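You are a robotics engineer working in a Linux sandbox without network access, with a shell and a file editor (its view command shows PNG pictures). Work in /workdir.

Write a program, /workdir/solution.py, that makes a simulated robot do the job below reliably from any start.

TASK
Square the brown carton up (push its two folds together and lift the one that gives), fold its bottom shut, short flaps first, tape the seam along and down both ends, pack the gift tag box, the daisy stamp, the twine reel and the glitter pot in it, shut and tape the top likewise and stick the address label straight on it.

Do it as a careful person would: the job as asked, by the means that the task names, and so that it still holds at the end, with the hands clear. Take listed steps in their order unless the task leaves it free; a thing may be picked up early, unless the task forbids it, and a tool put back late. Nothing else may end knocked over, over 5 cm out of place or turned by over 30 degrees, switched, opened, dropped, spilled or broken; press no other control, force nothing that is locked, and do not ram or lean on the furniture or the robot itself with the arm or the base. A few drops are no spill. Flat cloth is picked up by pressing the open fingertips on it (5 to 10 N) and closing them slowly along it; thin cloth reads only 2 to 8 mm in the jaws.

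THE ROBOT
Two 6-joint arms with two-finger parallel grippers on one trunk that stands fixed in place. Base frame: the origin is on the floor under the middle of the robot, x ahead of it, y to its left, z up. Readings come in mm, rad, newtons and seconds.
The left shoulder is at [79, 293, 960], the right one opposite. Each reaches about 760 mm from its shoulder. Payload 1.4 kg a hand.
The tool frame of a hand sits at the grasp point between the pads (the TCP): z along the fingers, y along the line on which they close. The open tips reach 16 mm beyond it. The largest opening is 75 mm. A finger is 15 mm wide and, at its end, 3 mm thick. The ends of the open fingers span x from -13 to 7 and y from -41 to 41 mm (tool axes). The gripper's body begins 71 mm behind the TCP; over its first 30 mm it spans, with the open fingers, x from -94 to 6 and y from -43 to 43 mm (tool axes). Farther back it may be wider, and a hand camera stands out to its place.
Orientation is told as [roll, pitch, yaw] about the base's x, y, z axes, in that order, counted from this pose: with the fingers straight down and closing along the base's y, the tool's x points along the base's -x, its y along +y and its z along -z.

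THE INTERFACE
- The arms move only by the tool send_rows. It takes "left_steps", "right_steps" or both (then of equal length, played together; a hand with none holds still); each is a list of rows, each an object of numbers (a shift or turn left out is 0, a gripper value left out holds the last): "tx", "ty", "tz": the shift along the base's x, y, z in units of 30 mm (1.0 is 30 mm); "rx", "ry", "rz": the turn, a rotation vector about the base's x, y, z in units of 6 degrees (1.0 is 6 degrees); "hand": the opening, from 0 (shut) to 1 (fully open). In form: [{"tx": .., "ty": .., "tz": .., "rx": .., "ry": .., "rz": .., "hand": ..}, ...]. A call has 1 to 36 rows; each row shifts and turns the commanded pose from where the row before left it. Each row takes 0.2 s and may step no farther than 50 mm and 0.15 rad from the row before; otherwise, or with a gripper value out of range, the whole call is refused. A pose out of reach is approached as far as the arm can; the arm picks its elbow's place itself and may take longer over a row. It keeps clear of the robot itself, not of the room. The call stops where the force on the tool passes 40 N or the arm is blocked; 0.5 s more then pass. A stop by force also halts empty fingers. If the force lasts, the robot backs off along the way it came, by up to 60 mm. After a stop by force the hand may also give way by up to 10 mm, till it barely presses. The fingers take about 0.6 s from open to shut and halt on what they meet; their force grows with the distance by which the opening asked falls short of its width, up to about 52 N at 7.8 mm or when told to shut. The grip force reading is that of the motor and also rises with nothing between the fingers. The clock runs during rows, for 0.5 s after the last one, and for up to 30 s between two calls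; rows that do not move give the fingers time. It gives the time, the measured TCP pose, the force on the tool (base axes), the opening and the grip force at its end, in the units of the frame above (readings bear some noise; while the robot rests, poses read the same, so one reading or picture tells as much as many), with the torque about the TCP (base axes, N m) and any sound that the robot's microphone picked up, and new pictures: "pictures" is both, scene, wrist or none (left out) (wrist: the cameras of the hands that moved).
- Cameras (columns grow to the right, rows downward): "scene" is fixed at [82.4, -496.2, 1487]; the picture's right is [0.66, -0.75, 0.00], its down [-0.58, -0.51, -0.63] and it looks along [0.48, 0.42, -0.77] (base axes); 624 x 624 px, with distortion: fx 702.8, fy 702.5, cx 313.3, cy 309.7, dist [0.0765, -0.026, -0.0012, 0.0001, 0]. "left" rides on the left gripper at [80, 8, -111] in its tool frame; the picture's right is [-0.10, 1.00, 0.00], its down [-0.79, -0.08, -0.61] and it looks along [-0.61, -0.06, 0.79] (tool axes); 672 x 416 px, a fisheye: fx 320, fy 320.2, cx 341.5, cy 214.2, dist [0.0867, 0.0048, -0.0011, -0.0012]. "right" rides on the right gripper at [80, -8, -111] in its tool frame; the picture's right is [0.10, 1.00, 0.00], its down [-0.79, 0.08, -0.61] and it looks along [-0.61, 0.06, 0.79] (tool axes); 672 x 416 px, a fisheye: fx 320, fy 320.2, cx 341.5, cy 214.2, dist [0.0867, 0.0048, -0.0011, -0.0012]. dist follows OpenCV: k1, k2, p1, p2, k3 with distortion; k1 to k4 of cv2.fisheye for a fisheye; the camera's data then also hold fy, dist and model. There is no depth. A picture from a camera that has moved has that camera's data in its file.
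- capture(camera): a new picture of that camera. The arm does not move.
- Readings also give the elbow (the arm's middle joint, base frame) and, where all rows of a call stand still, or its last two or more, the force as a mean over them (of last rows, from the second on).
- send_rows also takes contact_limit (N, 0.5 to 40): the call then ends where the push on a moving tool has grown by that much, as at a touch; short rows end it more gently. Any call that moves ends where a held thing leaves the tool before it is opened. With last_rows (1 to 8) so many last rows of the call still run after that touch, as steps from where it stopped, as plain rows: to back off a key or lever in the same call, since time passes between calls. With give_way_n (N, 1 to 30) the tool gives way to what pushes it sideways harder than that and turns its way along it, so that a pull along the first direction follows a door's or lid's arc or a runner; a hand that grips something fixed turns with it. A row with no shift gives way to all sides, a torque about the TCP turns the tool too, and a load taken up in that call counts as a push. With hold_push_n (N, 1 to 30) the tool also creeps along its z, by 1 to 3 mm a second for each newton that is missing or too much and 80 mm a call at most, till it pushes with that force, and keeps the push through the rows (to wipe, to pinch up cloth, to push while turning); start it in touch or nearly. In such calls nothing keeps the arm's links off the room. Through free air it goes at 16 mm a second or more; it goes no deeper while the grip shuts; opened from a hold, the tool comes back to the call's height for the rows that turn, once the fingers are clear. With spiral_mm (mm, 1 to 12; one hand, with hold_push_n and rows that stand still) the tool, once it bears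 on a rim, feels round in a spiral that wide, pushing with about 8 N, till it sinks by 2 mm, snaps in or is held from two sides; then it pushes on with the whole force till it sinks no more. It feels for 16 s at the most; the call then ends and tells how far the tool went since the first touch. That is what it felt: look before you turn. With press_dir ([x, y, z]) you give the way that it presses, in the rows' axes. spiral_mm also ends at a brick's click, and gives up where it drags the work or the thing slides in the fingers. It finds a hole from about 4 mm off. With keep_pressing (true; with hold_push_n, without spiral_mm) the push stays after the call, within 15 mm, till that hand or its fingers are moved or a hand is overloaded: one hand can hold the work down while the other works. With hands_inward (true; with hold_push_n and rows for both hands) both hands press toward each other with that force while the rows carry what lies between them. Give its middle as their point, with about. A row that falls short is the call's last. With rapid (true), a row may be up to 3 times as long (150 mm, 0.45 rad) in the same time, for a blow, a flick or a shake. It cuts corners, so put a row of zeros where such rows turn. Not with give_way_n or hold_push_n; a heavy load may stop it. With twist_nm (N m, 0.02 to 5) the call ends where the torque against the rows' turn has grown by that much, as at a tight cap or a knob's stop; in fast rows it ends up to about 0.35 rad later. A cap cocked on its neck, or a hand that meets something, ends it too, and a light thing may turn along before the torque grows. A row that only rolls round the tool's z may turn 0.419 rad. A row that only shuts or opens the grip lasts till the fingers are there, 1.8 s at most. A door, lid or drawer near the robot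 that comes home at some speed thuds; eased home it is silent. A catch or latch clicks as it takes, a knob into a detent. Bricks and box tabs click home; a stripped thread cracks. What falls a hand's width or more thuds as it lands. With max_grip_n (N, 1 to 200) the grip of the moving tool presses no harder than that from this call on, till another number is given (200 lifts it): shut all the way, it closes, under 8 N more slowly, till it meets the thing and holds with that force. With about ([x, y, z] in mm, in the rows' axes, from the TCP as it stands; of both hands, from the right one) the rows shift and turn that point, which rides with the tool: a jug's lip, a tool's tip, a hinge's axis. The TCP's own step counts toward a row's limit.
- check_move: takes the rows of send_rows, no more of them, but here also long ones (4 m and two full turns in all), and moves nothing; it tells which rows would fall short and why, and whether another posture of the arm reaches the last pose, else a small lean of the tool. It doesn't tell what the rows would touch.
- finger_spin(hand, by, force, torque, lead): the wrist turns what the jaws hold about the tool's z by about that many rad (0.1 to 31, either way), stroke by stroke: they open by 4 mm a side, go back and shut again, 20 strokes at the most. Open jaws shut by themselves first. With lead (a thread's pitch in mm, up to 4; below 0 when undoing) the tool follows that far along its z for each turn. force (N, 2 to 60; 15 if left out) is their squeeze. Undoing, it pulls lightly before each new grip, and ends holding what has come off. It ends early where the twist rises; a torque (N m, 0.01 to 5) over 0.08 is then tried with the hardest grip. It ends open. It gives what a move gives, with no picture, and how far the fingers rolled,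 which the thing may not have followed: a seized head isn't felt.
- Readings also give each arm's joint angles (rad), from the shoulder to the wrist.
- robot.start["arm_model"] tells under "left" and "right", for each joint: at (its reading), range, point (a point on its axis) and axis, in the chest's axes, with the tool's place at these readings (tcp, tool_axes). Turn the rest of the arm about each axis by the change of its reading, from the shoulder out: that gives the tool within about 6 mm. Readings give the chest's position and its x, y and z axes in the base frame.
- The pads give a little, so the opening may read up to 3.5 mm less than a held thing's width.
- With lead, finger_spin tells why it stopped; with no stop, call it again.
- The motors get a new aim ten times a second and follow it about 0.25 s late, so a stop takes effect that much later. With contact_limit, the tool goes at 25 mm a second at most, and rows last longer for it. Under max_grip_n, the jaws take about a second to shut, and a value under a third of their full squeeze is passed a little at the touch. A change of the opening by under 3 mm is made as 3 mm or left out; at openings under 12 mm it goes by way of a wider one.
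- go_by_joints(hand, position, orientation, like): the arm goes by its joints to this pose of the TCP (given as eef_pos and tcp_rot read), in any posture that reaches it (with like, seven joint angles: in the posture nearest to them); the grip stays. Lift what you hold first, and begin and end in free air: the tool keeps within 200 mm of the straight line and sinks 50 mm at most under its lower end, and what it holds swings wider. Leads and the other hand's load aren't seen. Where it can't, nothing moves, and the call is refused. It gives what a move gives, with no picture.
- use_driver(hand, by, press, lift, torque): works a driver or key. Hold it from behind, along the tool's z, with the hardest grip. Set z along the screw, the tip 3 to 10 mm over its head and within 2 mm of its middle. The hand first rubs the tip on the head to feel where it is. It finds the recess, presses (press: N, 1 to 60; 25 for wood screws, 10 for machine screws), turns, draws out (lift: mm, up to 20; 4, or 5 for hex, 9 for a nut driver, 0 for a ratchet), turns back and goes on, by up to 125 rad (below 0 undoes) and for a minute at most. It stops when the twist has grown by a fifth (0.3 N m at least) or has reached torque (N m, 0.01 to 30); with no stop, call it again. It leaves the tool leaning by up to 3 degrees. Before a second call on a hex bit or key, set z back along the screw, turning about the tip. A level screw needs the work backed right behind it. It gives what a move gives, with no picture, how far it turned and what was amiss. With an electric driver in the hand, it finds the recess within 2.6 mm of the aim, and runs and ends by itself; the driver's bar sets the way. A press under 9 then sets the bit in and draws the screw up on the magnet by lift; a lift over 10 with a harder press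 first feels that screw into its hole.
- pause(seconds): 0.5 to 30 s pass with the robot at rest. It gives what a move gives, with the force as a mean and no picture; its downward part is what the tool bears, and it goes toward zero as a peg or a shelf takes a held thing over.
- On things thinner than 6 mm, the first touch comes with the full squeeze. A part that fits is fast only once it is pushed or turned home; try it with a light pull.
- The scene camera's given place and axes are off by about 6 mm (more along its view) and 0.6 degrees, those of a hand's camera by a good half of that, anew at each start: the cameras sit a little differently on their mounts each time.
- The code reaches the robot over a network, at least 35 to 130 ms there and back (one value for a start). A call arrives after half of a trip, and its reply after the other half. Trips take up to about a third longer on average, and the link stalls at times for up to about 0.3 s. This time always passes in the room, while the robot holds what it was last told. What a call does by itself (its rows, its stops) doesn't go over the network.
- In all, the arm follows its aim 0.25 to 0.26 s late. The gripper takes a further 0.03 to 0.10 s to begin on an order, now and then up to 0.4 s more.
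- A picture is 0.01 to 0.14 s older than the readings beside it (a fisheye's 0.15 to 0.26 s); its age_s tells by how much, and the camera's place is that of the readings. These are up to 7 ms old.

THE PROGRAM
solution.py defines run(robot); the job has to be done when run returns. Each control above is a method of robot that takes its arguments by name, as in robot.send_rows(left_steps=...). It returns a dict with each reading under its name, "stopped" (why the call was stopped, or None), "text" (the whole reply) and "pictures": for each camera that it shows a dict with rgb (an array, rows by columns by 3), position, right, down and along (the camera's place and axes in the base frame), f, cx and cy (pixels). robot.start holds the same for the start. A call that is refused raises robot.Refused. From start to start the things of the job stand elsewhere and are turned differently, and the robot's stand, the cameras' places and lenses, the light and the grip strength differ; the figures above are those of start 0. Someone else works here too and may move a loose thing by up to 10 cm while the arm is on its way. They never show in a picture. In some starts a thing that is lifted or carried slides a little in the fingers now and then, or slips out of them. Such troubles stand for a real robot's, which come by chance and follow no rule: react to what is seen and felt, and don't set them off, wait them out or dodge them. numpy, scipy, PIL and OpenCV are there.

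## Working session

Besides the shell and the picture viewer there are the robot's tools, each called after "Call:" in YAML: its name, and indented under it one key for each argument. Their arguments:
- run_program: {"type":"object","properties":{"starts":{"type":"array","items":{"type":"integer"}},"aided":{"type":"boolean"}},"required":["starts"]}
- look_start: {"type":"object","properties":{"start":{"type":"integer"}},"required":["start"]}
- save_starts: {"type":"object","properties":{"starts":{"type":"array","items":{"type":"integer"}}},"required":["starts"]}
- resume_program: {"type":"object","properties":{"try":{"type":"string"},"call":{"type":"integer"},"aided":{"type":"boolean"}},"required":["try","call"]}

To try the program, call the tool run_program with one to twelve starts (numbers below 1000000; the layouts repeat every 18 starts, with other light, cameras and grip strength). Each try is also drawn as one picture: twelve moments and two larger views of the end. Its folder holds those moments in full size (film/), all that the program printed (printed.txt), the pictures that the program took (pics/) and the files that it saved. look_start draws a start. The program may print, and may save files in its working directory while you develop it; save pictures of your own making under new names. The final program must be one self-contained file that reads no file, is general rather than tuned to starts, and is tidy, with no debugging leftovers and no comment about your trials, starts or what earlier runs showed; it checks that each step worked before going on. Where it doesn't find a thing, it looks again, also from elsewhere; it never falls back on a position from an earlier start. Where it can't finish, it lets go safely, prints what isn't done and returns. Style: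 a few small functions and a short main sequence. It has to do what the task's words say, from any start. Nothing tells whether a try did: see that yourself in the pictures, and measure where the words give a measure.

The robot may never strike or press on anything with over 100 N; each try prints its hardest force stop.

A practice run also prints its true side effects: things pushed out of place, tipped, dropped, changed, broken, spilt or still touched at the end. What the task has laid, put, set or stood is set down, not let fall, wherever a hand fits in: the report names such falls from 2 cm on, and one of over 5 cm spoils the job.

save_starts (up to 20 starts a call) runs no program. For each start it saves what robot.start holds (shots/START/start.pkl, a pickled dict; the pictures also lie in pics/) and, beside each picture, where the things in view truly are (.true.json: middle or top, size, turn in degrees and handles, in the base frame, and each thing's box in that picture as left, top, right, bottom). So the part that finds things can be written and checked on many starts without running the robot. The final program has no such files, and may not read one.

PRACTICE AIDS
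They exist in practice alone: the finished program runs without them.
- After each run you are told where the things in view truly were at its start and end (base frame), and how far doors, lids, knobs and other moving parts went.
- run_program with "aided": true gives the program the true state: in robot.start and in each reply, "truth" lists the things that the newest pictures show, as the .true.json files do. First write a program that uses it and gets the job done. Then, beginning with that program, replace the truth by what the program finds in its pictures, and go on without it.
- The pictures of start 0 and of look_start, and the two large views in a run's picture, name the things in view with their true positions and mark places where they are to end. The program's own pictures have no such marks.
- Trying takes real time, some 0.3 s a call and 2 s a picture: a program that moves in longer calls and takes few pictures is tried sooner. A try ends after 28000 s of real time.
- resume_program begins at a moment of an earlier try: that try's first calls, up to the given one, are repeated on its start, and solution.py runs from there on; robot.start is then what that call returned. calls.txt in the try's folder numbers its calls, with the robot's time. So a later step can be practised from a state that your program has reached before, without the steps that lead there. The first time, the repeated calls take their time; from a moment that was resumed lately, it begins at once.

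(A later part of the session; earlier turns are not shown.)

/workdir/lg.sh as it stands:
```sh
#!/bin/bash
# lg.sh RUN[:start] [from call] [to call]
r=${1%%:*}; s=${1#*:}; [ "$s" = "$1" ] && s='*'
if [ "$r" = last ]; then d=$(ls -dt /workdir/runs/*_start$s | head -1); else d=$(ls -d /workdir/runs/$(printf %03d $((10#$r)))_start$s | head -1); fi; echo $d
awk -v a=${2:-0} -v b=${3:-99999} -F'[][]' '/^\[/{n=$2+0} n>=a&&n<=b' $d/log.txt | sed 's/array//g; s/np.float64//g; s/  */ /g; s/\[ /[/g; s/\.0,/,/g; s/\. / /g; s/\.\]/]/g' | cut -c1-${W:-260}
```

Call:
run_program:
  starts: [127,128,131,132,135,138,139,140,141]
  aided: true

```text
start 127: the program ran to its end; ended at 1874 s after 924 calls; force stops 0; side effects: none; picture: runs/106_start127/film.png
truly, at the start (base frame, mm): brown carton middle [378.0, -112.0, 742.0], turned -97.0 degrees; gift tag box middle [372.0, 210.0, 758.0], turned -90.0 degrees; brown carton inside top [334.0, -106.0, 818.0], turned -97.0 degrees; daisy stamp middle [288.0, 133.0, 756.0], turned -90.0 degrees; twine reel middle [288.0, 217.0, 761.0], turned -90.0 degrees; glitter pot middle [372.0, 125.0, 761.0], turned -90.0 degrees; address label middle [505.0, 145.0, 815.0], turned -94.0 degrees; brown carton left bottom flap middle [297.0, -72.0, 748.0], turned to 0.0 degrees (shut 90.0, open 0.0); brown carton front bottom flap middle [290.0, -101.0, 742.0], turned to 0.0 degrees (shut 90.0, open 0.0); brown carton left wall middle [381.0, -82.0, 748.0], turned to 2.0 degrees (shut 90.0, open 0.0); brown carton left top flap middle [466.0, -91.0, 748.0], turned to 0.0 degrees (shut 90.0, open 0.0); brown carton back bottom flap middle [272.0, -250.0, 751.0], turned to 0.0 degrees (shut 90.0, open 0.0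); brown carton front top flap middle [466.0, -122.0, 742.0], turned to 0.0 degrees (shut 90.0, open 0.0); brown carton back wall middle [361.0, -260.0, 751.0], turned to 178.0 degrees (shut 90.0, open 0.0); picking tray middle [330.0, 175.0, 746.0], turned -90.0 degrees; brown carton right bottom flap middle [273.0, -281.0, 744.0], turned to -0.0 degrees (shut 90.0, open 0.0)
truly, at the end (base frame, mm): brown carton middle [474.0, -20.0, 792.0], turned -34.0 degrees; address label middle [448.0, -57.0, 845.0], turned -124.0 degrees; picking tray middle [330.0, 175.0, 746.0], turned -90.0 degrees; label feeder middle [531.0, 143.0, 777.0], turned -94.0 degrees
truly, parts that move: brown carton left bottom flap turns from 90 (shut) to 0 (open) degrees: 0 at the start, -3.1 to 155.8 on the way, 89.7 at the end; brown carton front bottom flap turns from 90 (shut) to 0 (open) degrees: 0 at the start, -2.4 to 90.5 on the way, 90 at the end; brown carton left wall turns from 90 (shut) to 0 (open) degrees: 2 at the start, 2 to 135 on the way, 89.4 at the end; brown carton left top flap turns from 90 (shut) to 0 (open) degrees: 0 at the start, -1.4 to 144.3 on the way, 90 at the end; brown carton back bottom flap turns from 90 (shut) to 0 (open) degrees: 0 at the start, -25.1 to 90.4 on the way, 90 at the end; brown carton front top flap turns from 90 (shut) to 0 (open) degrees: 0 at the start, -4.2 to 90.3 on the way, 90.3 at the end; brown carton back wall turns from 90 (shut) to 0 (open) degrees: 178 at the start, 45 to 178 on the way, 90.6 at the end; brown carton right bottom flap turns from 90 (shut) to 0 (open) degrees: -0 at the start, -4.5 to 142.4 on the way, 89.9 at the end
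Trouble: the carton did not turn over.
done up to 15

start 128: the program ran to its end; ended at 2034 s after 993 calls; force stops 0; side effects: none; picture: runs/106_start128/film.png
truly, at the start (base frame, mm): brown carton middle [384.0, -28.0, 742.0], turned -88.0 degrees; gift tag box middle [375.0, 251.0, 758.0], turned -79.0 degrees; brown carton inside top [340.0, -30.0, 818.0], turned -88.0 degrees; daisy stamp middle [307.0, 159.0, 756.0], turned -79.0 degrees; twine reel middle [291.0, 241.0, 761.0], turned -79.0 degrees; glitter pot middle [391.0, 167.0, 761.0], turned -79.0 degrees; address label middle [511.0, 186.0, 815.0], turned -90.0 degrees; brown carton left bottom flap middle [298.0, -1.0, 748.0], turned to 0.0 degrees (shut 90.0, open 0.0); brown carton front bottom flap middle [295.0, -31.0, 742.0], turned to 0.0 degrees (shut 90.0, open 0.0); picking tray middle [340.0, 208.0, 746.0], turned -79.0 degrees; brown carton left wall middle [383.0, 2.0, 748.0], turned to 2.0 degrees (shut 90.0, open 0.0); brown carton back bottom flap middle [300.0, -181.0, 751.0], turned to 0.0 degrees (shut 90.0, open 0.0); brown carton right bottom flap middle [305.0, -211.0, 744.0], turned to -0.0 degrees (shut 90.0, open 0.0); brown carton back wall middle [389.0, -178.0, 751.0], turned to 178.0 degrees (shut 90.0, open 0.0); label feeder middle [537.0, 186.0, 777.0], turned -90.0 degrees; brown carton right wall middle [390.0, -209.0, 744.0], turned to 2.0 degrees (shut 90.0, open 0.0)
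truly, at the end (base frame, mm): brown carton middle [513.0, -69.0, 792.0], turned -41.0 degrees; address label middle [485.0, -106.0, 845.0], turned -131.0 degrees; picking tray middle [340.0, 208.0, 746.0], turned -79.0 degrees
truly, parts that move: brown carton left bottom flap turns from 90 (shut) to 0 (open) degrees: 0 at the start, -1.3 to 150.8 on the way, 89.7 at the end; brown carton front bottom flap turns from 90 (shut) to 0 (open) degrees: 0 at the start, -2.7 to 90.3 on the way, 89.9 at the end; brown carton left wall turns from 90 (shut) to 0 (open) degrees: 2 at the start, 2 to 135 on the way, 89.2 at the end; brown carton back bottom flap turns from 90 (shut) to 0 (open) degrees: 0 at the start, -13.6 to 90.4 on the way, 90 at the end; brown carton right bottom flap turns from 90 (shut) to 0 (open) degrees: -0 at the start, -4.1 to 142.3 on the way, 89.7 at the end; brown carton back wall turns from 90 (shut) to 0 (open) degrees: 178 at the start, 45 to 178 on the way, 90.8 at the end; brown carton right wall turns from 90 (shut) to 0 (open) degrees: 2 at the start, 2 to 135 on the way, 89.2 at the end; brown carton left top flap turns from 90 (shut) to 0 (open) degrees: 0 at the start, -1.4 to 146.6 on the way, 90 at the end
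Trouble: the left hand cannot get at its work.
done up to 15

start 131: the program ran to its end; ended at 2139 s after 1039 calls; force stops 0; side effects: none; picture: runs/106_start131/film.png
truly, at the start (base frame, mm): brown carton middle [495.0, 227.0, 742.0], turned -59.0 degrees; gift tag box middle [295.0, 446.0, 758.0], turned -56.0 degrees; brown carton inside top [456.0, 204.0, 818.0], turned -59.0 degrees; daisy stamp middle [270.0, 335.0, 756.0], turned -56.0 degrees; twine reel middle [222.0, 404.0, 761.0], turned -56.0 degrees; glitter pot middle [344.0, 376.0, 761.0], turned -56.0 degrees; address label middle [430.0, 505.0, 815.0], turned -49.0 degrees; picking tray middle [281.0, 393.0, 746.0], turned -56.0 degrees; brown carton back bottom flap middle [495.0, 53.0, 751.0], turned to 0.0 degrees (shut 90.0, open 0.0); brown carton front bottom flap middle [418.0, 181.0, 742.0], turned to 0.0 degrees (shut 90.0, open 0.0); brown carton left bottom flap middle [406.0, 209.0, 748.0], turned to 0.0 degrees (shut 90.0, open 0.0); brown carton right bottom flap middle [514.0, 29.0, 744.0], turned to -0.0 degrees (shut 90.0, open 0.0); label feeder middle [450.0, 522.0, 777.0], turned -49.0 degrees; brown carton left wall middle [479.0, 253.0, 748.0], turned to 2.0 degrees (shut 90.0, open 0.0); brown carton back wall middle [572.0, 98.0, 751.0], turned to 178.0 degrees (shut 90.0, open 0.0); brown carton right wall middle [587.0, 72.0, 744.0], turned to 2.0 degrees (shut 90.0, open 0.0)
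truly, at the end (base frame, mm): brown carton middle [510.0, 198.0, 792.0], turned -31.0 degrees; address label middle [488.0, 156.0, 845.0], turned -121.0 degrees; picking tray middle [281.0, 393.0, 746.0], turned -55.0 degrees; label feeder middle [450.0, 522.0, 777.0], turned -49.0 degrees; brown carton left wall middle [381.0, 186.0, 792.0], turned to 88.7 degrees (shut 90.0, open 0.0); brown carton left top flap middle [414.0, 167.0, 839.0], turned to 90.0 degrees (shut 90.0, open 0.0); brown carton front top flap middle [491.0, 166.0, 843.0], turned to 90.3 degrees (shut 90.0, open 0.0); brown carton left bottom flap middle [414.0, 167.0, 745.0], turned to 89.7 degrees (shut 90.0, open 0.0); yellow t-shirt middle [391.0, 766.0, 778.0], its own corners (two of the hem, then the upper outer ends) [[482.0, 720.0, 747.0], [419.0, 788.0, 745.0], [393.0, 865.0, 748.0], [347.0, 674.0, 745.0]], the middle of its top edge [295.0, 804.0, 755.0], 23% lying open; sorting tub middle [382.0, 759.0, 770.0], turned 45.0 degrees
truly, parts that move: brown carton back bottom flap turns from 90 (shut) to 0 (open) degrees: 0 at the start, -9.7 to 90.5 on the way, 90 at the end; brown carton front bottom flap turns from 90 (shut) to 0 (open) degrees: 0 at the start, -2.3 to 90.5 on the way, 90 at the end; brown carton left bottom flap turns from 90 (shut) to 0 (open) degrees: 0 at the start, -9.1 to 142.7 on the way, 89.7 at the end; brown carton right bottom flap turns from 90 (shut) to 0 (open) degrees: -0 at the start, -6.5 to 157.9 on the way, 89.7 at the end; brown carton left wall turns from 90 (shut) to 0 (open) degrees: 2 at the start, 2 to 135 on the way, 88.7 at the end; brown carton back wall turns from 90 (shut) to 0 (open) degrees: 178 at the start, 45 to 178 on the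 way, 91.3 at the end; brown carton right wall turns from 90 (shut) to 0 (open) degrees: 2 at the start, 2 to 135 on the way, 88.7 at the end; brown carton left top flap turns from 90 (shut) to 0 (open) degrees: 0 at the start, -1 to 148.1 on the way, 90 at the end
Trouble: the carton did not turn over.
done up to 15

start 132: the program ran to its end; ended at 1955 s after 991 calls; force stops 0; side effects: none; picture: runs/106_start132/film.png
truly, at the start (base frame, mm): brown carton middle [406.0, -82.0, 742.0], turned -81.0 degrees; gift tag box middle [422.0, 210.0, 758.0], turned -90.0 degrees; brown carton inside top [362.0, -89.0, 818.0], turned -81.0 degrees; daisy stamp middle [338.0, 133.0, 756.0], turned -90.0 degrees; twine reel middle [338.0, 217.0, 761.0], turned -90.0 degrees; glitter pot middle [422.0, 125.0, 761.0], turned -90.0 degrees; address label middle [556.0, 171.0, 815.0], turned -91.0 degrees; brown carton left bottom flap middle [318.0, -65.0, 748.0], turned to 0.0 degrees (shut 90.0, open 0.0); brown carton front bottom flap middle [318.0, -96.0, 742.0], turned to 0.0 degrees (shut 90.0, open 0.0); picking tray middle [380.0, 175.0, 746.0], turned -90.0 degrees; brown carton left wall middle [401.0, -52.0, 748.0], turned to 2.0 degrees (shut 90.0, open 0.0); brown carton back bottom flap middle [342.0, -244.0, 751.0], turned to 0.0 degrees (shut 90.0, open 0.0); brown carton right bottom flap middle [351.0, -273.0, 744.0], turned to -0.0 degrees (shut 90.0, open 0.0); brown carton back wall middle [430.0, -230.0, 751.0], turned to 178.0 degrees (shut 90.0, open 0.0); brown carton left top flap middle [485.0, -39.0, 748.0], turned to 0.0 degrees (shut 90.0, open 0.0); brown carton front top flap middle [494.0, -68.0, 742.0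], turned to 0.0 degrees (shut 90.0, open 0.0)
truly, at the end (base frame, mm): brown carton middle [495.0, -53.0, 792.0], turned -39.0 degrees; address label middle [469.0, -87.0, 845.0], turned -129.0 degrees; picking tray middle [380.0, 175.0, 746.0], turned -90.0 degrees
truly, parts that move: brown carton left bottom flap turns from 90 (shut) to 0 (open) degrees: 0 at the start, -1.2 to 150.7 on the way, 89.7 at the end; brown carton front bottom flap turns from 90 (shut) to 0 (open) degrees: 0 at the start, -4.3 to 90.3 on the way, 89.9 at the end; brown carton left wall turns from 90 (shut) to 0 (open) degrees: 2 at the start, 2 to 135 on the way, 89.8 at the end; brown carton back bottom flap turns from 90 (shut) to 0 (open) degrees: 0 at the start, -13.2 to 90.3 on the way, 90 at the end; brown carton right bottom flap turns from 90 (shut) to 0 (open) degrees: -0 at the start, -1.2 to 142.8 on the way, 89.7 at the end; brown carton back wall turns from 90 (shut) to 0 (open) degrees: 178 at the start, 45 to 178 on the way, 90.2 at the end; brown carton left top flap turns from 90 (shut) to 0 (open) degrees: 0 at the start, -1.4 to 146.7 on the way, 90 at the end; brown carton front top flap turns from 90 (shut) to 0 (open) degrees: 0 at the start, -1.8 to 90.4 on the way, 90.3 at the end
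done up to 15

start 135: the program ran to its end; ended at 1967 s after 989 calls; force stops 0; side effects: none; picture: runs/106_start135/film.png
truly, at the start (base frame, mm): gift tag box middle [422.0, 210.0, 758.0], turned -90.0 degrees; brown carton inside top [398.0, -69.0, 818.0], turned -111.0 degrees; daisy stamp middle [338.0, 133.0, 756.0], turned -90.0 degrees; twine reel middle [338.0, 217.0, 761.0], turned -90.0 degrees; glitter pot middle [422.0, 125.0, 761.0], turned -90.0 degrees; address label middle [558.0, 164.0, 815.0], turned -104.0 degrees; picking tray middle [380.0, 175.0, 746.0], turned -90.0 degrees; brown carton back bottom flap middle [303.0, -193.0, 751.0], turned to 0.0 degrees (shut 90.0, open 0.0); brown carton front bottom flap middle [356.0, -53.0, 742.0], turned to 0.0 degrees (shut 90.0, open 0.0); brown carton left bottom flap middle [370.0, -26.0, 748.0], turned to 0.0 degrees (shut 90.0, open 0.0); brown carton right bottom flap middle [296.0, -223.0, 744.0], turned to -0.0 degrees (shut 90.0, open 0.0); brown carton back wall middle [386.0, -225.0, 751.0], turned to 178.0 degrees (shut 90.0, open 0.0); brown carton right wall middle [375.0, -253.0, 744.0], turned to 2.0 degrees (shut 90.0, open 0.0); brown carton left wall middle [450.0, -56.0, 748.0], turned to 2.0 degrees (shut 90.0, open 0.0); label feeder middle [583.0, 158.0, 777.0], turned -104.0 degrees; brown carton back top flap middle [469.0, -256.0, 751.0], turned to 0.0 degrees (shut 90.0, open 0.0)
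truly, at the end (base frame, mm): brown carton middle [534.0, -45.0, 792.0], turned -40.0 degrees; address label middle [508.0, -78.0, 845.0], turned -131.0 degrees; picking tray middle [380.0, 175.0, 746.0], turned -90.0 degrees
truly, parts that move: brown carton back bottom flap turns from 90 (shut) to 0 (open) degrees: 0 at the start, -25.2 to 90.5 on the way, 89.9 at the end; brown carton front bottom flap turns from 90 (shut) to 0 (open) degrees: 0 at the start, -2.7 to 90.5 on the way, 90 at the end; brown carton left bottom flap turns from 90 (shut) to 0 (open) degrees: 0 at the start, -2.9 to 160.1 on the way, 89.7 at the end; brown carton right bottom flap turns from 90 (shut) to 0 (open) degrees: -0 at the start, -4.9 to 144.4 on the way, 89.9 at the end; brown carton back wall turns from 90 (shut) to 0 (open) degrees: 178 at the start, 45 to 178 on the way, 90.3 at the end; brown carton right wall turns from 90 (shut) to 0 (open) degrees: 2 at the start, 2 to 135 on the way, 89.7 at the end; brown carton left wall turns from 90 (shut) to 0 (open) degrees: 2 at the start, 2 to 135 on the way, 89.7 at the end; brown carton back top flap turns from 90 (shut) to 0 (open) degrees: 0 at the start, -10.5 to 90.3 on the way, 89.7 at the end
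done up to 15

start 138: the program ran to its end; ended at 1934 s after 959 calls; force stops 0; side effects: none; picture: runs/106_start138/film.png
truly, at the start (base frame, mm): brown carton middle [379.0, -21.0, 742.0], turned -110.0 degrees; gift tag box middle [380.0, 257.0, 758.0], turned -97.0 degrees; brown carton inside top [337.0, -5.0, 818.0], turned -110.0 degrees; daisy stamp middle [288.0, 191.0, 756.0], turned -97.0 degrees; twine reel middle [298.0, 274.0, 761.0], turned -97.0 degrees; glitter pot middle [371.0, 173.0, 761.0], turned -97.0 degrees; address label middle [522.0, 217.0, 815.0], turned -85.0 degrees; brown carton front bottom flap middle [296.0, 10.0, 742.0], turned to 0.0 degrees (shut 90.0, open 0.0); picking tray middle [335.0, 227.0, 746.0], turned -97.0 degrees; brown carton left bottom flap middle [310.0, 37.0, 748.0], turned to 0.0 degrees (shut 90.0, open 0.0); brown carton back bottom flap middle [244.0, -131.0, 751.0], turned to 0.0 degrees (shut 90.0, open 0.0); brown carton left wall middle [389.0, 8.0, 748.0], turned to 2.0 degrees (shut 90.0, open 0.0); brown carton right bottom flap middle [238.0, -161.0, 744.0], turned to -0.0 degrees (shut 90.0, open 0.0); brown carton back wall middle [328.0, -161.0, 751.0], turned to 178.0 degrees (shut 90.0, open 0.0); brown carton right wall middle [317.0, -190.0, 744.0], turned to 2.0 degrees (shut 90.0, open 0.0); brown carton left top flap middle [469.0, -21.0, 748.0], turned to 0.0 degrees (shut 90.0, open 0.0)
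truly, at the end (base frame, mm): brown carton middle [506.0, 7.0, 792.0], turned -33.0 degrees; address label middle [483.0, -28.0, 845.0], turned -123.0 degrees; picking tray middle [335.0, 231.0, 746.0], turned -96.0 degrees; label feeder middle [548.0, 220.0, 777.0], turned -85.0 degrees
truly, parts that move: brown carton front bottom flap turns from 90 (shut) to 0 (open) degrees: 0 at the start, -1.7 to 90.3 on the way, 90 at the end; brown carton left bottom flap turns from 90 (shut) to 0 (open) degrees: 0 at the start, -3.5 to 148.3 on the way, 89.7 at the end; brown carton back bottom flap turns from 90 (shut) to 0 (open) degrees: 0 at the start, -16.2 to 90.3 on the way, 89.9 at the end; brown carton left wall turns from 90 (shut) to 0 (open) degrees: 2 at the start, 2 to 135 on the way, 89.7 at the end; brown carton right bottom flap turns from 90 (shut) to 0 (open) degrees: -0 at the start, -5.4 to 146.6 on the way, 89.8 at the end; brown carton back wall turns from 90 (shut) to 0 (open) degrees: 178 at the start, 45 to 178 on the way, 90.3 at the end; brown carton right wall turns from 90 (shut) to 0 (open) degrees: 2 at the start, 2 to 135 on the way, 89.7 at the end; brown carton left top flap turns from 90 (shut) to 0 (open) degrees: 0 at the start, -1.4 to 144.5 on the way, 90 at the end
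done up to 15

start 139: the program ran to its end; ended at 2135 s after 1033 calls; force stops 1, the hardest at 40 N; side effects: none; picture: runs/106_start139/film.png
truly, at the start (base frame, mm): brown carton middle [458.0, 199.0, 742.0], turned -38.0 degrees; gift tag box middle [281.0, 420.0, 758.0], turned -63.0 degrees; brown carton inside top [431.0, 164.0, 818.0], turned -38.0 degrees; daisy stamp middle [242.0, 313.0, 756.0], turned -63.0 degrees; twine reel middle [203.0, 388.0, 761.0], turned -63.0 degrees; glitter pot middle [320.0, 345.0, 761.0], turned -63.0 degrees; address label middle [387.0, 496.0, 815.0], turned -54.0 degrees; brown carton left bottom flap middle [382.0, 151.0, 748.0], turned to 0.0 degrees (shut 90.0, open 0.0); brown carton front bottom flap middle [403.0, 129.0, 742.0], turned to 0.0 degrees (shut 90.0, open 0.0); picking tray middle [260.0, 370.0, 746.0], turned -63.0 degrees; brown carton back bottom flap middle [522.0, 37.0, 751.0], turned to 0.0 degrees (shut 90.0, open 0.0); brown carton left wall middle [434.0, 218.0, 748.0], turned to 2.0 degrees (shut 90.0, open 0.0); brown carton right bottom flap middle [548.0, 22.0, 744.0], turned to -0.0 degrees (shut 90.0, open 0.0); label feeder middle [408.0, 511.0, 777.0], turned -54.0 degrees; brown carton left top flap middle [487.0, 285.0, 748.0], turned to 0.0 degrees (shut 90.0, open 0.0); brown carton back wall middle [576.0, 107.0, 751.0], turned to 178.0 degrees (shut 90.0, open 0.0)
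truly, at the end (base frame, mm): brown carton middle [460.0, 172.0, 792.0], turned -18.0 degrees; address label middle [449.0, 129.0, 845.0], turned -108.0 degrees; picking tray middle [260.0, 370.0, 746.0], turned -63.0 degrees; label feeder middle [408.0, 511.0, 777.0], turned -54.0 degrees; brown carton left top flap middle [372.0, 121.0, 839.0], turned to 90.0 degrees (shut 90.0, open 0.0); brown carton left wall middle [336.0, 132.0, 792.0], turned to 88.4 degrees (shut 90.0, open 0.0); yellow t-shirt middle [355.0, 730.0, 778.0], its own corners (two of the hem, then the upper outer ends) [[447.0, 685.0, 747.0], [384.0, 752.0, 745.0], [358.0, 830.0, 748.0], [312.0, 639.0, 745.0]], the middle of its top edge [260.0, 769.0, 755.0], 23% lying open; sorting tub middle [346.0, 724.0, 770.0], turned 45.0 degrees; brown carton front top flap middle [448.0, 136.0, 843.0], turned to 90.3 degrees (shut 90.0, open 0.0)
truly, parts that move: brown carton left bottom flap turns from 90 (shut) to 0 (open) degrees: 0 at the start, -8.9 to 140.5 on the way, 89.7 at the end; brown carton front bottom flap turns from 90 (shut) to 0 (open) degrees: 0 at the start, -1 to 90.4 on the way, 90 at the end; brown carton back bottom flap turns from 90 (shut) to 0 (open) degrees: 0 at the start, -12.4 to 90.7 on the way, 90 at the end; brown carton left wall turns from 90 (shut) to 0 (open) degrees: 2 at the start, 2 to 135 on the way, 88.4 at the end; brown carton right bottom flap turns from 90 (shut) to 0 (open) degrees: -0 at the start, -11.9 to 159.4 on the way, 89.7 at the end; brown carton left top flap turns from 90 (shut) to 0 (open) degrees: 0 at the start, -1.3 to 147.2 on the way, 90 at the end; brown carton back wall turns from 90 (shut) to 0 (open) degrees: 178 at the start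, 45 to 178 on the way, 91.6 at the end; brown carton front top flap turns from 90 (shut) to 0 (open) degrees: 0 at the start, -1.2 to 90.4 on the way, 90.3 at the end
Trouble: the left hand cannot get at its work.
Trouble: a hand was stopped: stopped in row 5 (right hand): the held thing left the tool; the commanded pose is now the measured one.
done up to 15

start 140: the program ran to its end; ended at 1138 s after 562 calls; force stops 0; side effects: none; picture: runs/106_start140/film.png
truly, at the start (base frame, mm): brown carton middle [506.0, 237.0, 742.0], turned -45.0 degrees; gift tag box middle [291.0, 447.0, 758.0], turned -45.0 degrees; brown carton inside top [474.0, 205.0, 818.0], turned -45.0 degrees; daisy stamp middle [286.0, 333.0, 756.0], turned -45.0 degrees; twine reel middle [227.0, 392.0, 761.0], turned -45.0 degrees; glitter pot middle [351.0, 387.0, 761.0], turned -45.0 degrees; address label middle [441.0, 519.0, 815.0], turned -45.0 degrees; picking tray middle [286.0, 392.0, 746.0], turned -45.0 degrees; label feeder middle [460.0, 537.0, 777.0], turned -45.0 degrees; brown carton left wall middle [484.0, 258.0, 748.0], turned to 2.0 degrees (shut 90.0, open 0.0); brown carton front bottom flap middle [443.0, 174.0, 742.0], turned to 0.0 degrees (shut 90.0, open 0.0); brown carton left bottom flap middle [424.0, 198.0, 748.0], turned to 0.0 degrees (shut 90.0, open 0.0); brown carton left top flap middle [544.0, 318.0, 748.0], turned to 0.0 degrees (shut 90.0, open 0.0); brown carton back bottom flap middle [549.0, 68.0, 751.0], turned to 0.0 degrees (shut 90.0, open 0.0); brown carton front top flap middle [568.0, 300.0, 742.0], turned to 0.0 degrees (shut 90.0, open 0.0); brown carton right bottom flap middle [573.0, 50.0,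 744.0], turned to -0.0 degrees (shut 90.0, open 0.0)
truly, at the end (base frame, mm): brown carton middle [423.0, 25.0, 864.0], turned -31.0 degrees; gift tag box middle [291.0, 447.0, 758.0], turned -45.0 degrees; brown carton inside top [461.0, 89.0, 911.0], turned -31.0 degrees; daisy stamp middle [286.0, 333.0, 756.0], turned -45.0 degrees; twine reel middle [227.0, 392.0, 761.0], turned -45.0 degrees; glitter pot middle [351.0, 387.0, 761.0], turned -45.0 degrees; address label middle [441.0, 519.0, 815.0], turned -45.0 degrees; picking tray middle [286.0, 392.0, 746.0], turned -45.0 degrees; label feeder middle [460.0, 537.0, 777.0], turned -45.0 degrees; brown carton left wall middle [374.0, 144.0, 863.0], turned to 87.4 degrees (shut 90.0, open 0.0); brown carton left bottom flap middle [404.0, 122.0, 912.0], turned to 89.4 degrees (shut 90.0, open 0.0); brown carton left top flap middle [378.0, 145.0, 779.0], turned to 0.7 degrees (shut 90.0, open 0.0); brown carton back bottom flap middle [489.0, 125.0, 942.0], turned to 53.3 degrees (shut 90.0, open 0.0); brown carton back wall middle [508.0, 152.0, 869.0], turned to 92.6 degrees (shut 90.0, open 0.0); yellow t-shirt middle [391.0, 766.0, 778.0], its own corners (two of the hem, then the upper outer ends) [[482.0, 720.0, 747.0], [419.0, 788.0, 745.0], [393.0, 865.0, 748.0], [347.0, 674.0, 745.0]], the middle of its top edge [295.0, 804.0, 755.0], 23% lying open; sorting tub middle [382.0, 759.0, 770.0], turned 45.0 degrees
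truly, parts that move: brown carton left wall turns from 90 (shut) to 0 (open) degrees: 2 at the start, 2 to 135 on the way, 87.4 at the end; brown carton front bottom flap turns from 90 (shut) to 0 (open) degrees: 0 at the start, -1 to 90.3 on the way, 53.2 at the end; brown carton left bottom flap turns from 90 (shut) to 0 (open) degrees: 0 at the start, -9.4 to 147.2 on the way, 89.4 at the end; brown carton left top flap turns from 90 (shut) to 0 (open) degrees: 0 at the start, -1 to 0.7 on the way, 0.7 at the end; brown carton back bottom flap turns from 90 (shut) to 0 (open) degrees: 0 at the start, -9.6 to 90.3 on the way, 53.3 at the end; brown carton front top flap turns from 90 (shut) to 0 (open) degrees: 0 at the start, -1.5 to 1.4 on the way, 1.1 at the end; brown carton right bottom flap turns from 90 (shut) to 0 (open) degrees: -0 at the start, -11.2 to 151.6 on the way, 90.4 at the end; brown carton back top flap turns from 90 (shut) to 0 (open) degrees: 0 at the start, -0.2 to 1.6 on the way, 0.4 at the end
Trouble: the right arm could not be measured against the mat.
Trouble: the right arm could not be measured against the mat.
Trouble: a hand has lost its work.
Trouble: the carton is not to be seen as it should stand.
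Trouble: the carton is not to be seen as it should stand.
Trouble: the carton is not to be seen as it should stand.
Trouble: the carton is not to be seen as it should stand.
exit at 7

start 141: the program ran to its end; ended at 2138 s after 1015 calls; force stops 0; side effects: none; picture: runs/106_start141/film.png
truly, at the start (base frame, mm): gift tag box middle [522.0, 160.0, 758.0], turned -90.0 degrees; brown carton inside top [485.0, -158.0, 818.0], turned -82.0 degrees; daisy stamp middle [438.0, 83.0, 756.0], turned -90.0 degrees; twine reel middle [438.0, 167.0, 761.0], turned -90.0 degrees; glitter pot middle [522.0, 75.0, 761.0], turned -90.0 degrees; address label middle [657.0, 88.0, 815.0], turned -95.0 degrees; brown carton left bottom flap middle [441.0, -133.0, 748.0], turned to 0.0 degrees (shut 90.0, open 0.0); brown carton front bottom flap middle [441.0, -164.0, 742.0], turned to 0.0 degrees (shut 90.0, open 0.0); brown carton back bottom flap middle [461.0, -312.0, 751.0], turned to 0.0 degrees (shut 90.0, open 0.0); brown carton left wall middle [525.0, -122.0, 748.0], turned to 2.0 degrees (shut 90.0, open 0.0); picking tray middle [480.0, 125.0, 746.0], turned -90.0 degrees; brown carton right bottom flap middle [469.0, -342.0, 744.0], turned to -0.0 degrees (shut 90.0, open 0.0); brown carton back wall middle [549.0, -300.0, 751.0], turned to 178.0 degrees (shut 90.0, open 0.0); brown carton right wall middle [553.0, -330.0, 744.0], turned to 2.0 degrees (shut 90.0, open 0.0); brown carton left top flap middle [609.0, -110.0, 748.0], turned to 0.0 degrees (shut 90.0, open 0.0); brown carton front top flap middle [617.0, -140.0, 742.0], turned to 0.0 degrees (shut 90.0, open 0.0)
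truly, at the end (base frame, mm): brown carton middle [546.0, -75.0, 792.0], turned -45.0 degrees; address label middle [520.0, -110.0, 845.0], turned -134.0 degrees; picking tray middle [480.0, 125.0, 746.0], turned -90.0 degrees
truly, parts that move: brown carton left bottom flap turns from 90 (shut) to 0 (open) degrees: 0 at the start, -6.1 to 161.3 on the way, 89.7 at the end; brown carton front bottom flap turns from 90 (shut) to 0 (open) degrees: 0 at the start, -2.9 to 90.6 on the way, 90.3 at the end; brown carton back bottom flap turns from 90 (shut) to 0 (open) degrees: 0 at the start, -14.8 to 90.6 on the way, 89.9 at the end; brown carton left wall turns from 90 (shut) to 0 (open) degrees: 2 at the start, 2 to 135 on the way, 88.9 at the end; brown carton right bottom flap turns from 90 (shut) to 0 (open) degrees: -0 at the start, -4.4 to 144.5 on the way, 89.7 at the end; brown carton back wall turns from 90 (shut) to 0 (open) degrees: 178 at the start, 45 to 178 on the way, 91.1 at the end; brown carton right wall turns from 90 (shut) to 0 (open) degrees: 2 at the start, 2 to 135 on the way, 88.9 at the end; brown carton left top flap turns from 90 (shut) to 0 (open) degrees: 0 at the start, -1.4 to 159.2 on the way, 90.6 at the end
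Trouble: the carton's folds did not give.
Trouble: the carton was moved.
done up to 15
```

```bash
cd /workdir; cp -r src v/src_106; grep "STOPPED\|TROUBLE" runs/106*/log.txt | cut -c1-250; grep -h "hub \[" runs/106*/log.txt | awk '{printf "%s ", $0; if(NR%4==0)print ""}'; W=200 ./lg.sh 106:140 | grep -v "fit\|plan\|CHECKP\|approach" | tail -60
```

```text
runs/106_start127/log.txt:[423] TROUBLE the carton did not turn over persist/turn_over/expect
runs/106_start128/log.txt:[496] TROUBLE the left hand cannot get at its work persist/pack_goods/pack/pass_on/pick/reach_for/<lambda>/adopt
runs/106_start131/log.txt:[426] STOPPED short [array([13.8,  2. ])] tape_end/run_tape/tape/roll/work
runs/106_start131/log.txt:[427] STOPPED short [array([16.8,  1.4])] tape_end/run_tape/tape/roll/work
runs/106_start131/log.txt:[428] STOPPED short [array([21.3,  1.6])] tape_end/run_tape/tape/roll/work
runs/106_start131/log.txt:[429] STOPPED short [array([44.5,  1.9])] tape_end/run_tape/tape/roll/work
runs/106_start131/log.txt:[498] TROUBLE the carton did not turn over persist/turn_over/expect
runs/106_start132/log.txt:[918] STOPPED short [array([0., 0.])] tape_end/run_tape/put_back/set_free/grip
runs/106_start138/log.txt:[618] STOPPED short [array([13.3,  1.3])] pack_goods/pack/pick/reach_for/travel/move
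runs/106_start139/log.txt:[202] TROUBLE the left hand cannot get at its work persist/fold_shorts/fold_both_shorts/bend/either/adopt
runs/106_start139/log.txt:[300] STOPPED stopped in row 5 (right hand): the held thing left the tool; the commanded pose is now the measured one fold_longs/ready_gun/swing_gun
runs/106_start139/log.txt:[300] TROUBLE a hand was stopped: stopped in row 5 (right hand): the held thing left the tool; the commanded pose is now the measured one persist/fold_longs/ready_gun/swing_gun/go/expect
runs/106_start139/log.txt:[980] STOPPED stopped in row 2 (left hand): the force on the tool passed its limit at 40 N (the readings are from after the stop); the commanded pose is now the measured one stick_label/lay_label/grip
runs/106_start140/log.txt:[58] TROUBLE the right arm could not be measured against the mat persist/calibrate/expect
runs/106_start140/log.txt:[123] TROUBLE the right arm could not be measured against the mat persist/calibrate/expect
runs/106_start140/log.txt:[515] STOPPED stopped in row 1 (right hand): the arm was blocked; the commanded pose is now the measured one tape_end/run_tape/tape/roll/work
runs/106_start140/log.txt:[516] TROUBLE a hand has lost its work persist/tape_end/run_tape/tape/roll/work/expect
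runs/106_start140/log.txt:[520] STOPPED short [array([0., 0.])] withdraw/let_go/grip
runs/106_start140/log.txt:[534] TROUBLE the carton is not to be seen as it should stand persist/tape_end/locate/expect
runs/106_start140/log.txt:[543] TROUBLE the carton is not to be seen as it should stand persist/tape_end/locate/expect
runs/106_start140/log.txt:[552] TROUBLE the carton is not to be seen as it should stand persist/tape_end/locate/expect
runs/106_start140/log.txt:[561] TROUBLE the carton is not to be seen as it should stand persist/tape_end/locate/expect
runs/106_start141/log.txt:[103] TROUBLE the carton's folds did not give persist/erect/open_up/expect
runs/106_start141/log.txt:[155] TROUBLE the carton was moved persist/stand/stand_up/pinch/approach/expect
[305] hub [  0.   0. -10.] 2.1228694319725037 [312] hub [  2.   0. -10.] 1.7628310322761536 [792] hub [ 0.  0. -6.] 2.1537975072860718 [799] hub [  0.   0. -10.] 1.7487306892871857 
[329] hub [ 0.  0. -4.] 2.738395392894745 [336] hub [ 0.  0. -2.] 1.6104627549648285 [845] hub [-2.  0. -6.] 2.732958734035492 [852] hub [-2.  0. -6.] 1.5930465459823608 
[359] hub [ 4. -3. -6.] 1.9567870795726776 [366] hub [ 4. -3. -6.] 2.039566695690155 [871] hub [ 0. -3. -8.] 2.2094281017780304 [878] hub [ 0. -3. -6.] 2.198619544506073 
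[314] hub [ 2. -3. -4.] 2.467960447072983 [321] hub [ 0.  0. -8.] 1.6923955976963043 [835] hub [ 4. -3. -6.] 2.2742409706115723 [842] hub [  2.   0. -12.] 1.7583480775356293 
[338] hub [ 0.  0. -2.] 2.4054569602012634 [345] hub [ 2. -3. -2.] 1.6398002207279205 [846] hub [ 2.  0. -2.] 2.5937483608722687 [853] hub [ 2.  0. -2.] 1.7312478721141815 
[330] hub [ 0.  0. -6.] 2.336038589477539 [337] hub [ 0.  0. -6.] 1.7607723772525787 [806] hub [-2.  0. -8.] 2.477353423833847 [813] hub [-2.  0. -8.] 1.8304824531078339 
[410] hub [ 0. -3. -8.] 2.3926920294761658 [417] hub [ 0. -3. -8.] 1.822708249092102 [879] hub [ 0.  0. -8.] 2.236245781183243 [886] hub [ 0. -3. -6.] 1.6658876985311508 
[494] hub [  0.   0. -10.] 1.7643015682697296 [501] hub [ 0.  0. -8.] 1.7975720465183258 [380] hub [ 0.  0. -4.] 2.5022042095661163 [387] hub [ 0.  0. -4.] 1.6545511782169342 
[874] hub [ 0.  0. -8.] 2.641725480556488 [881] hub [ 2.  0. -4.] 1.5755844116210938 [360] pinched [2.4]
[364] [389 142 866] -88.0 90 lb30 rb91 bb-2 lw87 l [-1.6 0.4 -1.5] [0 0 0] r [-0.3 -1.1 -8.3] [0 0 -12]
[365] [389 141 867] -88.0 90 lb42 rb91 bb-2 lw87 l [-0.3 -1.7 -0 ] [-0.1 -0.8 -1.1] r [0.2 -2.5 -7.9] [-0 0.8 -12.7]
[368] [389 141 867] -88.0 90 lb62 rb91 bb-2 lw87 l [2.5 -6.9 4.4] [0.3 -3.1 -2.2] r [2 -3.5 -7.7] [-0 1.1 -13 ]
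[369] [389 141 867] -88.0 90 lb78 rb91 bb-2 lw87 l [-0.4 -4.7 -1 ] [0.3 -3.3 -2.9] r [0.8 -2.5 -7.7] [-0 0.5 -12.5]
[370] [389 140 867] -88.0 90 lb97 rb91 bb-2 lw87 l [-1.5 -4.5 -1.8] [0.3 -2.7 -3.6] r [0.5 -2.4 -7.9] [0 -0.6 -11.7]
[371] [389 140 867] -88.0 90 lb115 rb91 bb-2 lw87 l [-2.5 3.1 -0.6] [0.2 -2 -4 ] r [1.1 -2.3 -7.5] [0.1 -1.6 -11 ]
[374] [389 140 867] -88.0 90 lb133 rb91 bb-2 lw88 l [0.2 3.3 2.8] [0 1.7 -2.5] r [1.5 -2.2 -8.3] [0.1 -2.5 -10.4]
[375] [388 140 867] -87.0 90 lb146 rb91 bb-2 lw92 l [-1 -0.8 0.5] [-0.1 3 -0.7] r [1.2 -0.9 -7.1] [0.1 -3 -10.1]
[377] [388 140 867] -87.0 90 lb147 rb91 bb-2 lw92 folded
[383] located [461.1 145.4 867 ] shear -3.2 moved [2.7 2 ] err [-3.7 2.3 1 ] 0.0 tilt 90 flaps [88 102 0 0] rb91 bb-2 lb87 lw88
[383] ===== fold the bottom's long flaps
[384] located [461.1 145.3 867 ] shear -3.3 moved [0.1 0 ] err [-3.6 2.4 1 ] 0.0 tilt 90 flaps [88 102 0 0] rb91 bb-2 lb87 lw88
[384] rehearsed trial [0] 0.7
[393] pinched [2.4]
[395] [434 30 866] -28.0 90 lb87 rb91 bb-2 lw87 l [2.2 3 -2.3] [0 0 0]
[399] located [469.5 96.7 867 ] shear -2.2 moved [11.4 1.8] err [-3 0.3 1 ] 0.1 tilt 90 flaps [88 102 0 0] lb87 bb-2 rb91 lw87
[402] find gun scene score 0.69 moved [0 0.1] err [-2.9 0.5] -3.3
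[406] gun width 21.6 9.950163852365253e-15
[416] find gun scene score 0.00 moved [4.2 0.1]
[420] find gun hand score 0.68 moved [15.5 0.9] err [-14.7 -9.8] -1.9
[428] pinched [2.4]
[431] [432 27 866] -29.0 89 lb88 fb48 bb-2 rb91 lw88 bent
[436] located [469.7 95.6 867 ] shear -1.8 moved [1.1 1.1] err [-3.7 0.7 1 ] -0.0 tilt 90 flaps [88 102 0 26.9] lb87 fb26 bb-2 rb90 lw88
[441] pinched [2.4]
[444] [435 30 866] -29.0 90 lb87 bb49 fb25 rb90 lw88 bent
[449] located [467.8 96.2 867 ] shear -0.9 moved [1.9 0.5] err [-3 -0 1] -0.5 tilt 90 flaps [88 102 26.9 26.9] lb87 bb26 fb25 rb90 lw88
[456] [432 30 866] -29.0 90 bb26 fb25 lb87 rb90 lw88 l [0.6 -1.6 3.7] [0 0 0] r [0.4 0.4 -1.2] [0 0 0]
[459] [432 29 866] -29.0 90 bb38 fb39 lb88 rb90 lw88 l [-1.1 -4 3.9] [-0.5 -2.7 -1.3] r [4.6 2.3 5.6] [2.2 2.3 -2.1]
[462] [432 29 866] -29.0 90 bb55 fb59 lb89 rb90 lw88 l [-2.9 -5.5 3.6] [-1.2 -4.4 -3.8] r [4.8 2.6 8.3] [3.4 3.4 -4.6]
[465] [432 29 866] -29.0 90 fb81 bb81 lb89 rb90 lw88 l [9.2 2.2 8.6] [0.3 -2.8 -5.3] r [5.2 4.1 13.8] [2.8 2.6 -6.1]
[468] [433 30 866] -29.0 90 fb90 bb90 lb90 rb90 lw88 l [7.1 -0.2 3.7] [2.1 -1.3 -8.3] r [3.6 2 5.8] [1.9 1.4 -8.1]
[470] [433 30 866] -29.0 90 fb90 bb90 lb90 rb90 lw88 pressed
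[473] ===== tape the bottom
[474] located [469.1 97.4 867 ] shear -1.5 moved [1.7 0.5] err [-2.9 0.3 1 ] -0.0 tilt 90 flaps [88 102 52 52] lb89 bb53 lw87
[479] find gun hand score 0.70 moved [14.2 1.4] err [-10.6 3.9] -0.5
[485] find gun hand score 0.80 moved [3.6 0.1] err [-7.8 1.5] -0.7
[490] gun width 22.0 0.47444532011300206
[494] [433 31 866] -29.0 90 rb90 fb53 hub
[494] hub [0 0 -10] 1.7643015682697296
[501] [433 31 866] -29.0 90 rb90 bb53 fb53 lb89 hub
[501] hub [0 0 -8] 1.7975720465183258
[505] [433 31 866] -29.0 90 lb89 fb54 bb53 rb90 lw87 l [2.5 -2.1 6.7] [0.5 -0.4 -0.7]
[506] [428 30 864] -29.0 88 lb89 bb70 fb73 rb90 lw87 l [2 -1.8 0.5] [0 0 -5]
[507] [426 31 864] -30.0 88 lb90 bb90 fb90 rb90 lw87 l [2.6 -1.5 2.2] [0 0 -7]
[509] [425 29 864] -30.0 88 lb90 bb90 fb90 rb90 lw87 l [2.5 -2.1 2.2] [0.2 -0.3 -10.9]
[511] [425 29 864] -30.0 88 lb90 bb90 fb90 rb90 lw87 r [-0.4 0.7 2.5] [0 0 0] l [3.2 -2.4 3.2] [0 0 -13.1]
[512] [425 29 864] -30.0 88 lb90 bb90 fb90 rb90 lw87 r [1.7 -1 -0.7] [-5.8 3.1 0.2] l [2.5 -1.7 2.7] [3.4 -1.9 -14 ]
[515] STOPPED stopped in row 1 (right hand): the arm was blocked; the commanded pose is now the measured one tape_end/run_tape/tape/roll/work
[516] TROUBLE a hand has lost its work persist/tape_end/run_tape/tape/roll/work/expect
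[517] [427 27 864] -30.0 88 lb90 bb90 fb90 rb90 lw87 trouble
[520] STOPPED short [([0., 0])] withdraw/let_go/grip
[534] TROUBLE the carton is not to be seen as it should stand persist/tape_end/locate/expect
[535] [423 25 864] -31.0 88 lb89 bb53 lw87 trouble
[543] TROUBLE the carton is not to be seen as it should stand persist/tape_end/locate/expect
[544] [423 25 864] -31.0 88 lb89 bb53 lw87 trouble
[552] TROUBLE the carton is not to be seen as it should stand persist/tape_end/locate/expect
[553] [423 25 864] -31.0 88 lb89 bb53 lw87 trouble
[561] TROUBLE the carton is not to be seen as it should stand persist/tape_end/locate/expect
[562] [423 25 864] -31.0 88 lb89 bb53 lw87 trouble
```

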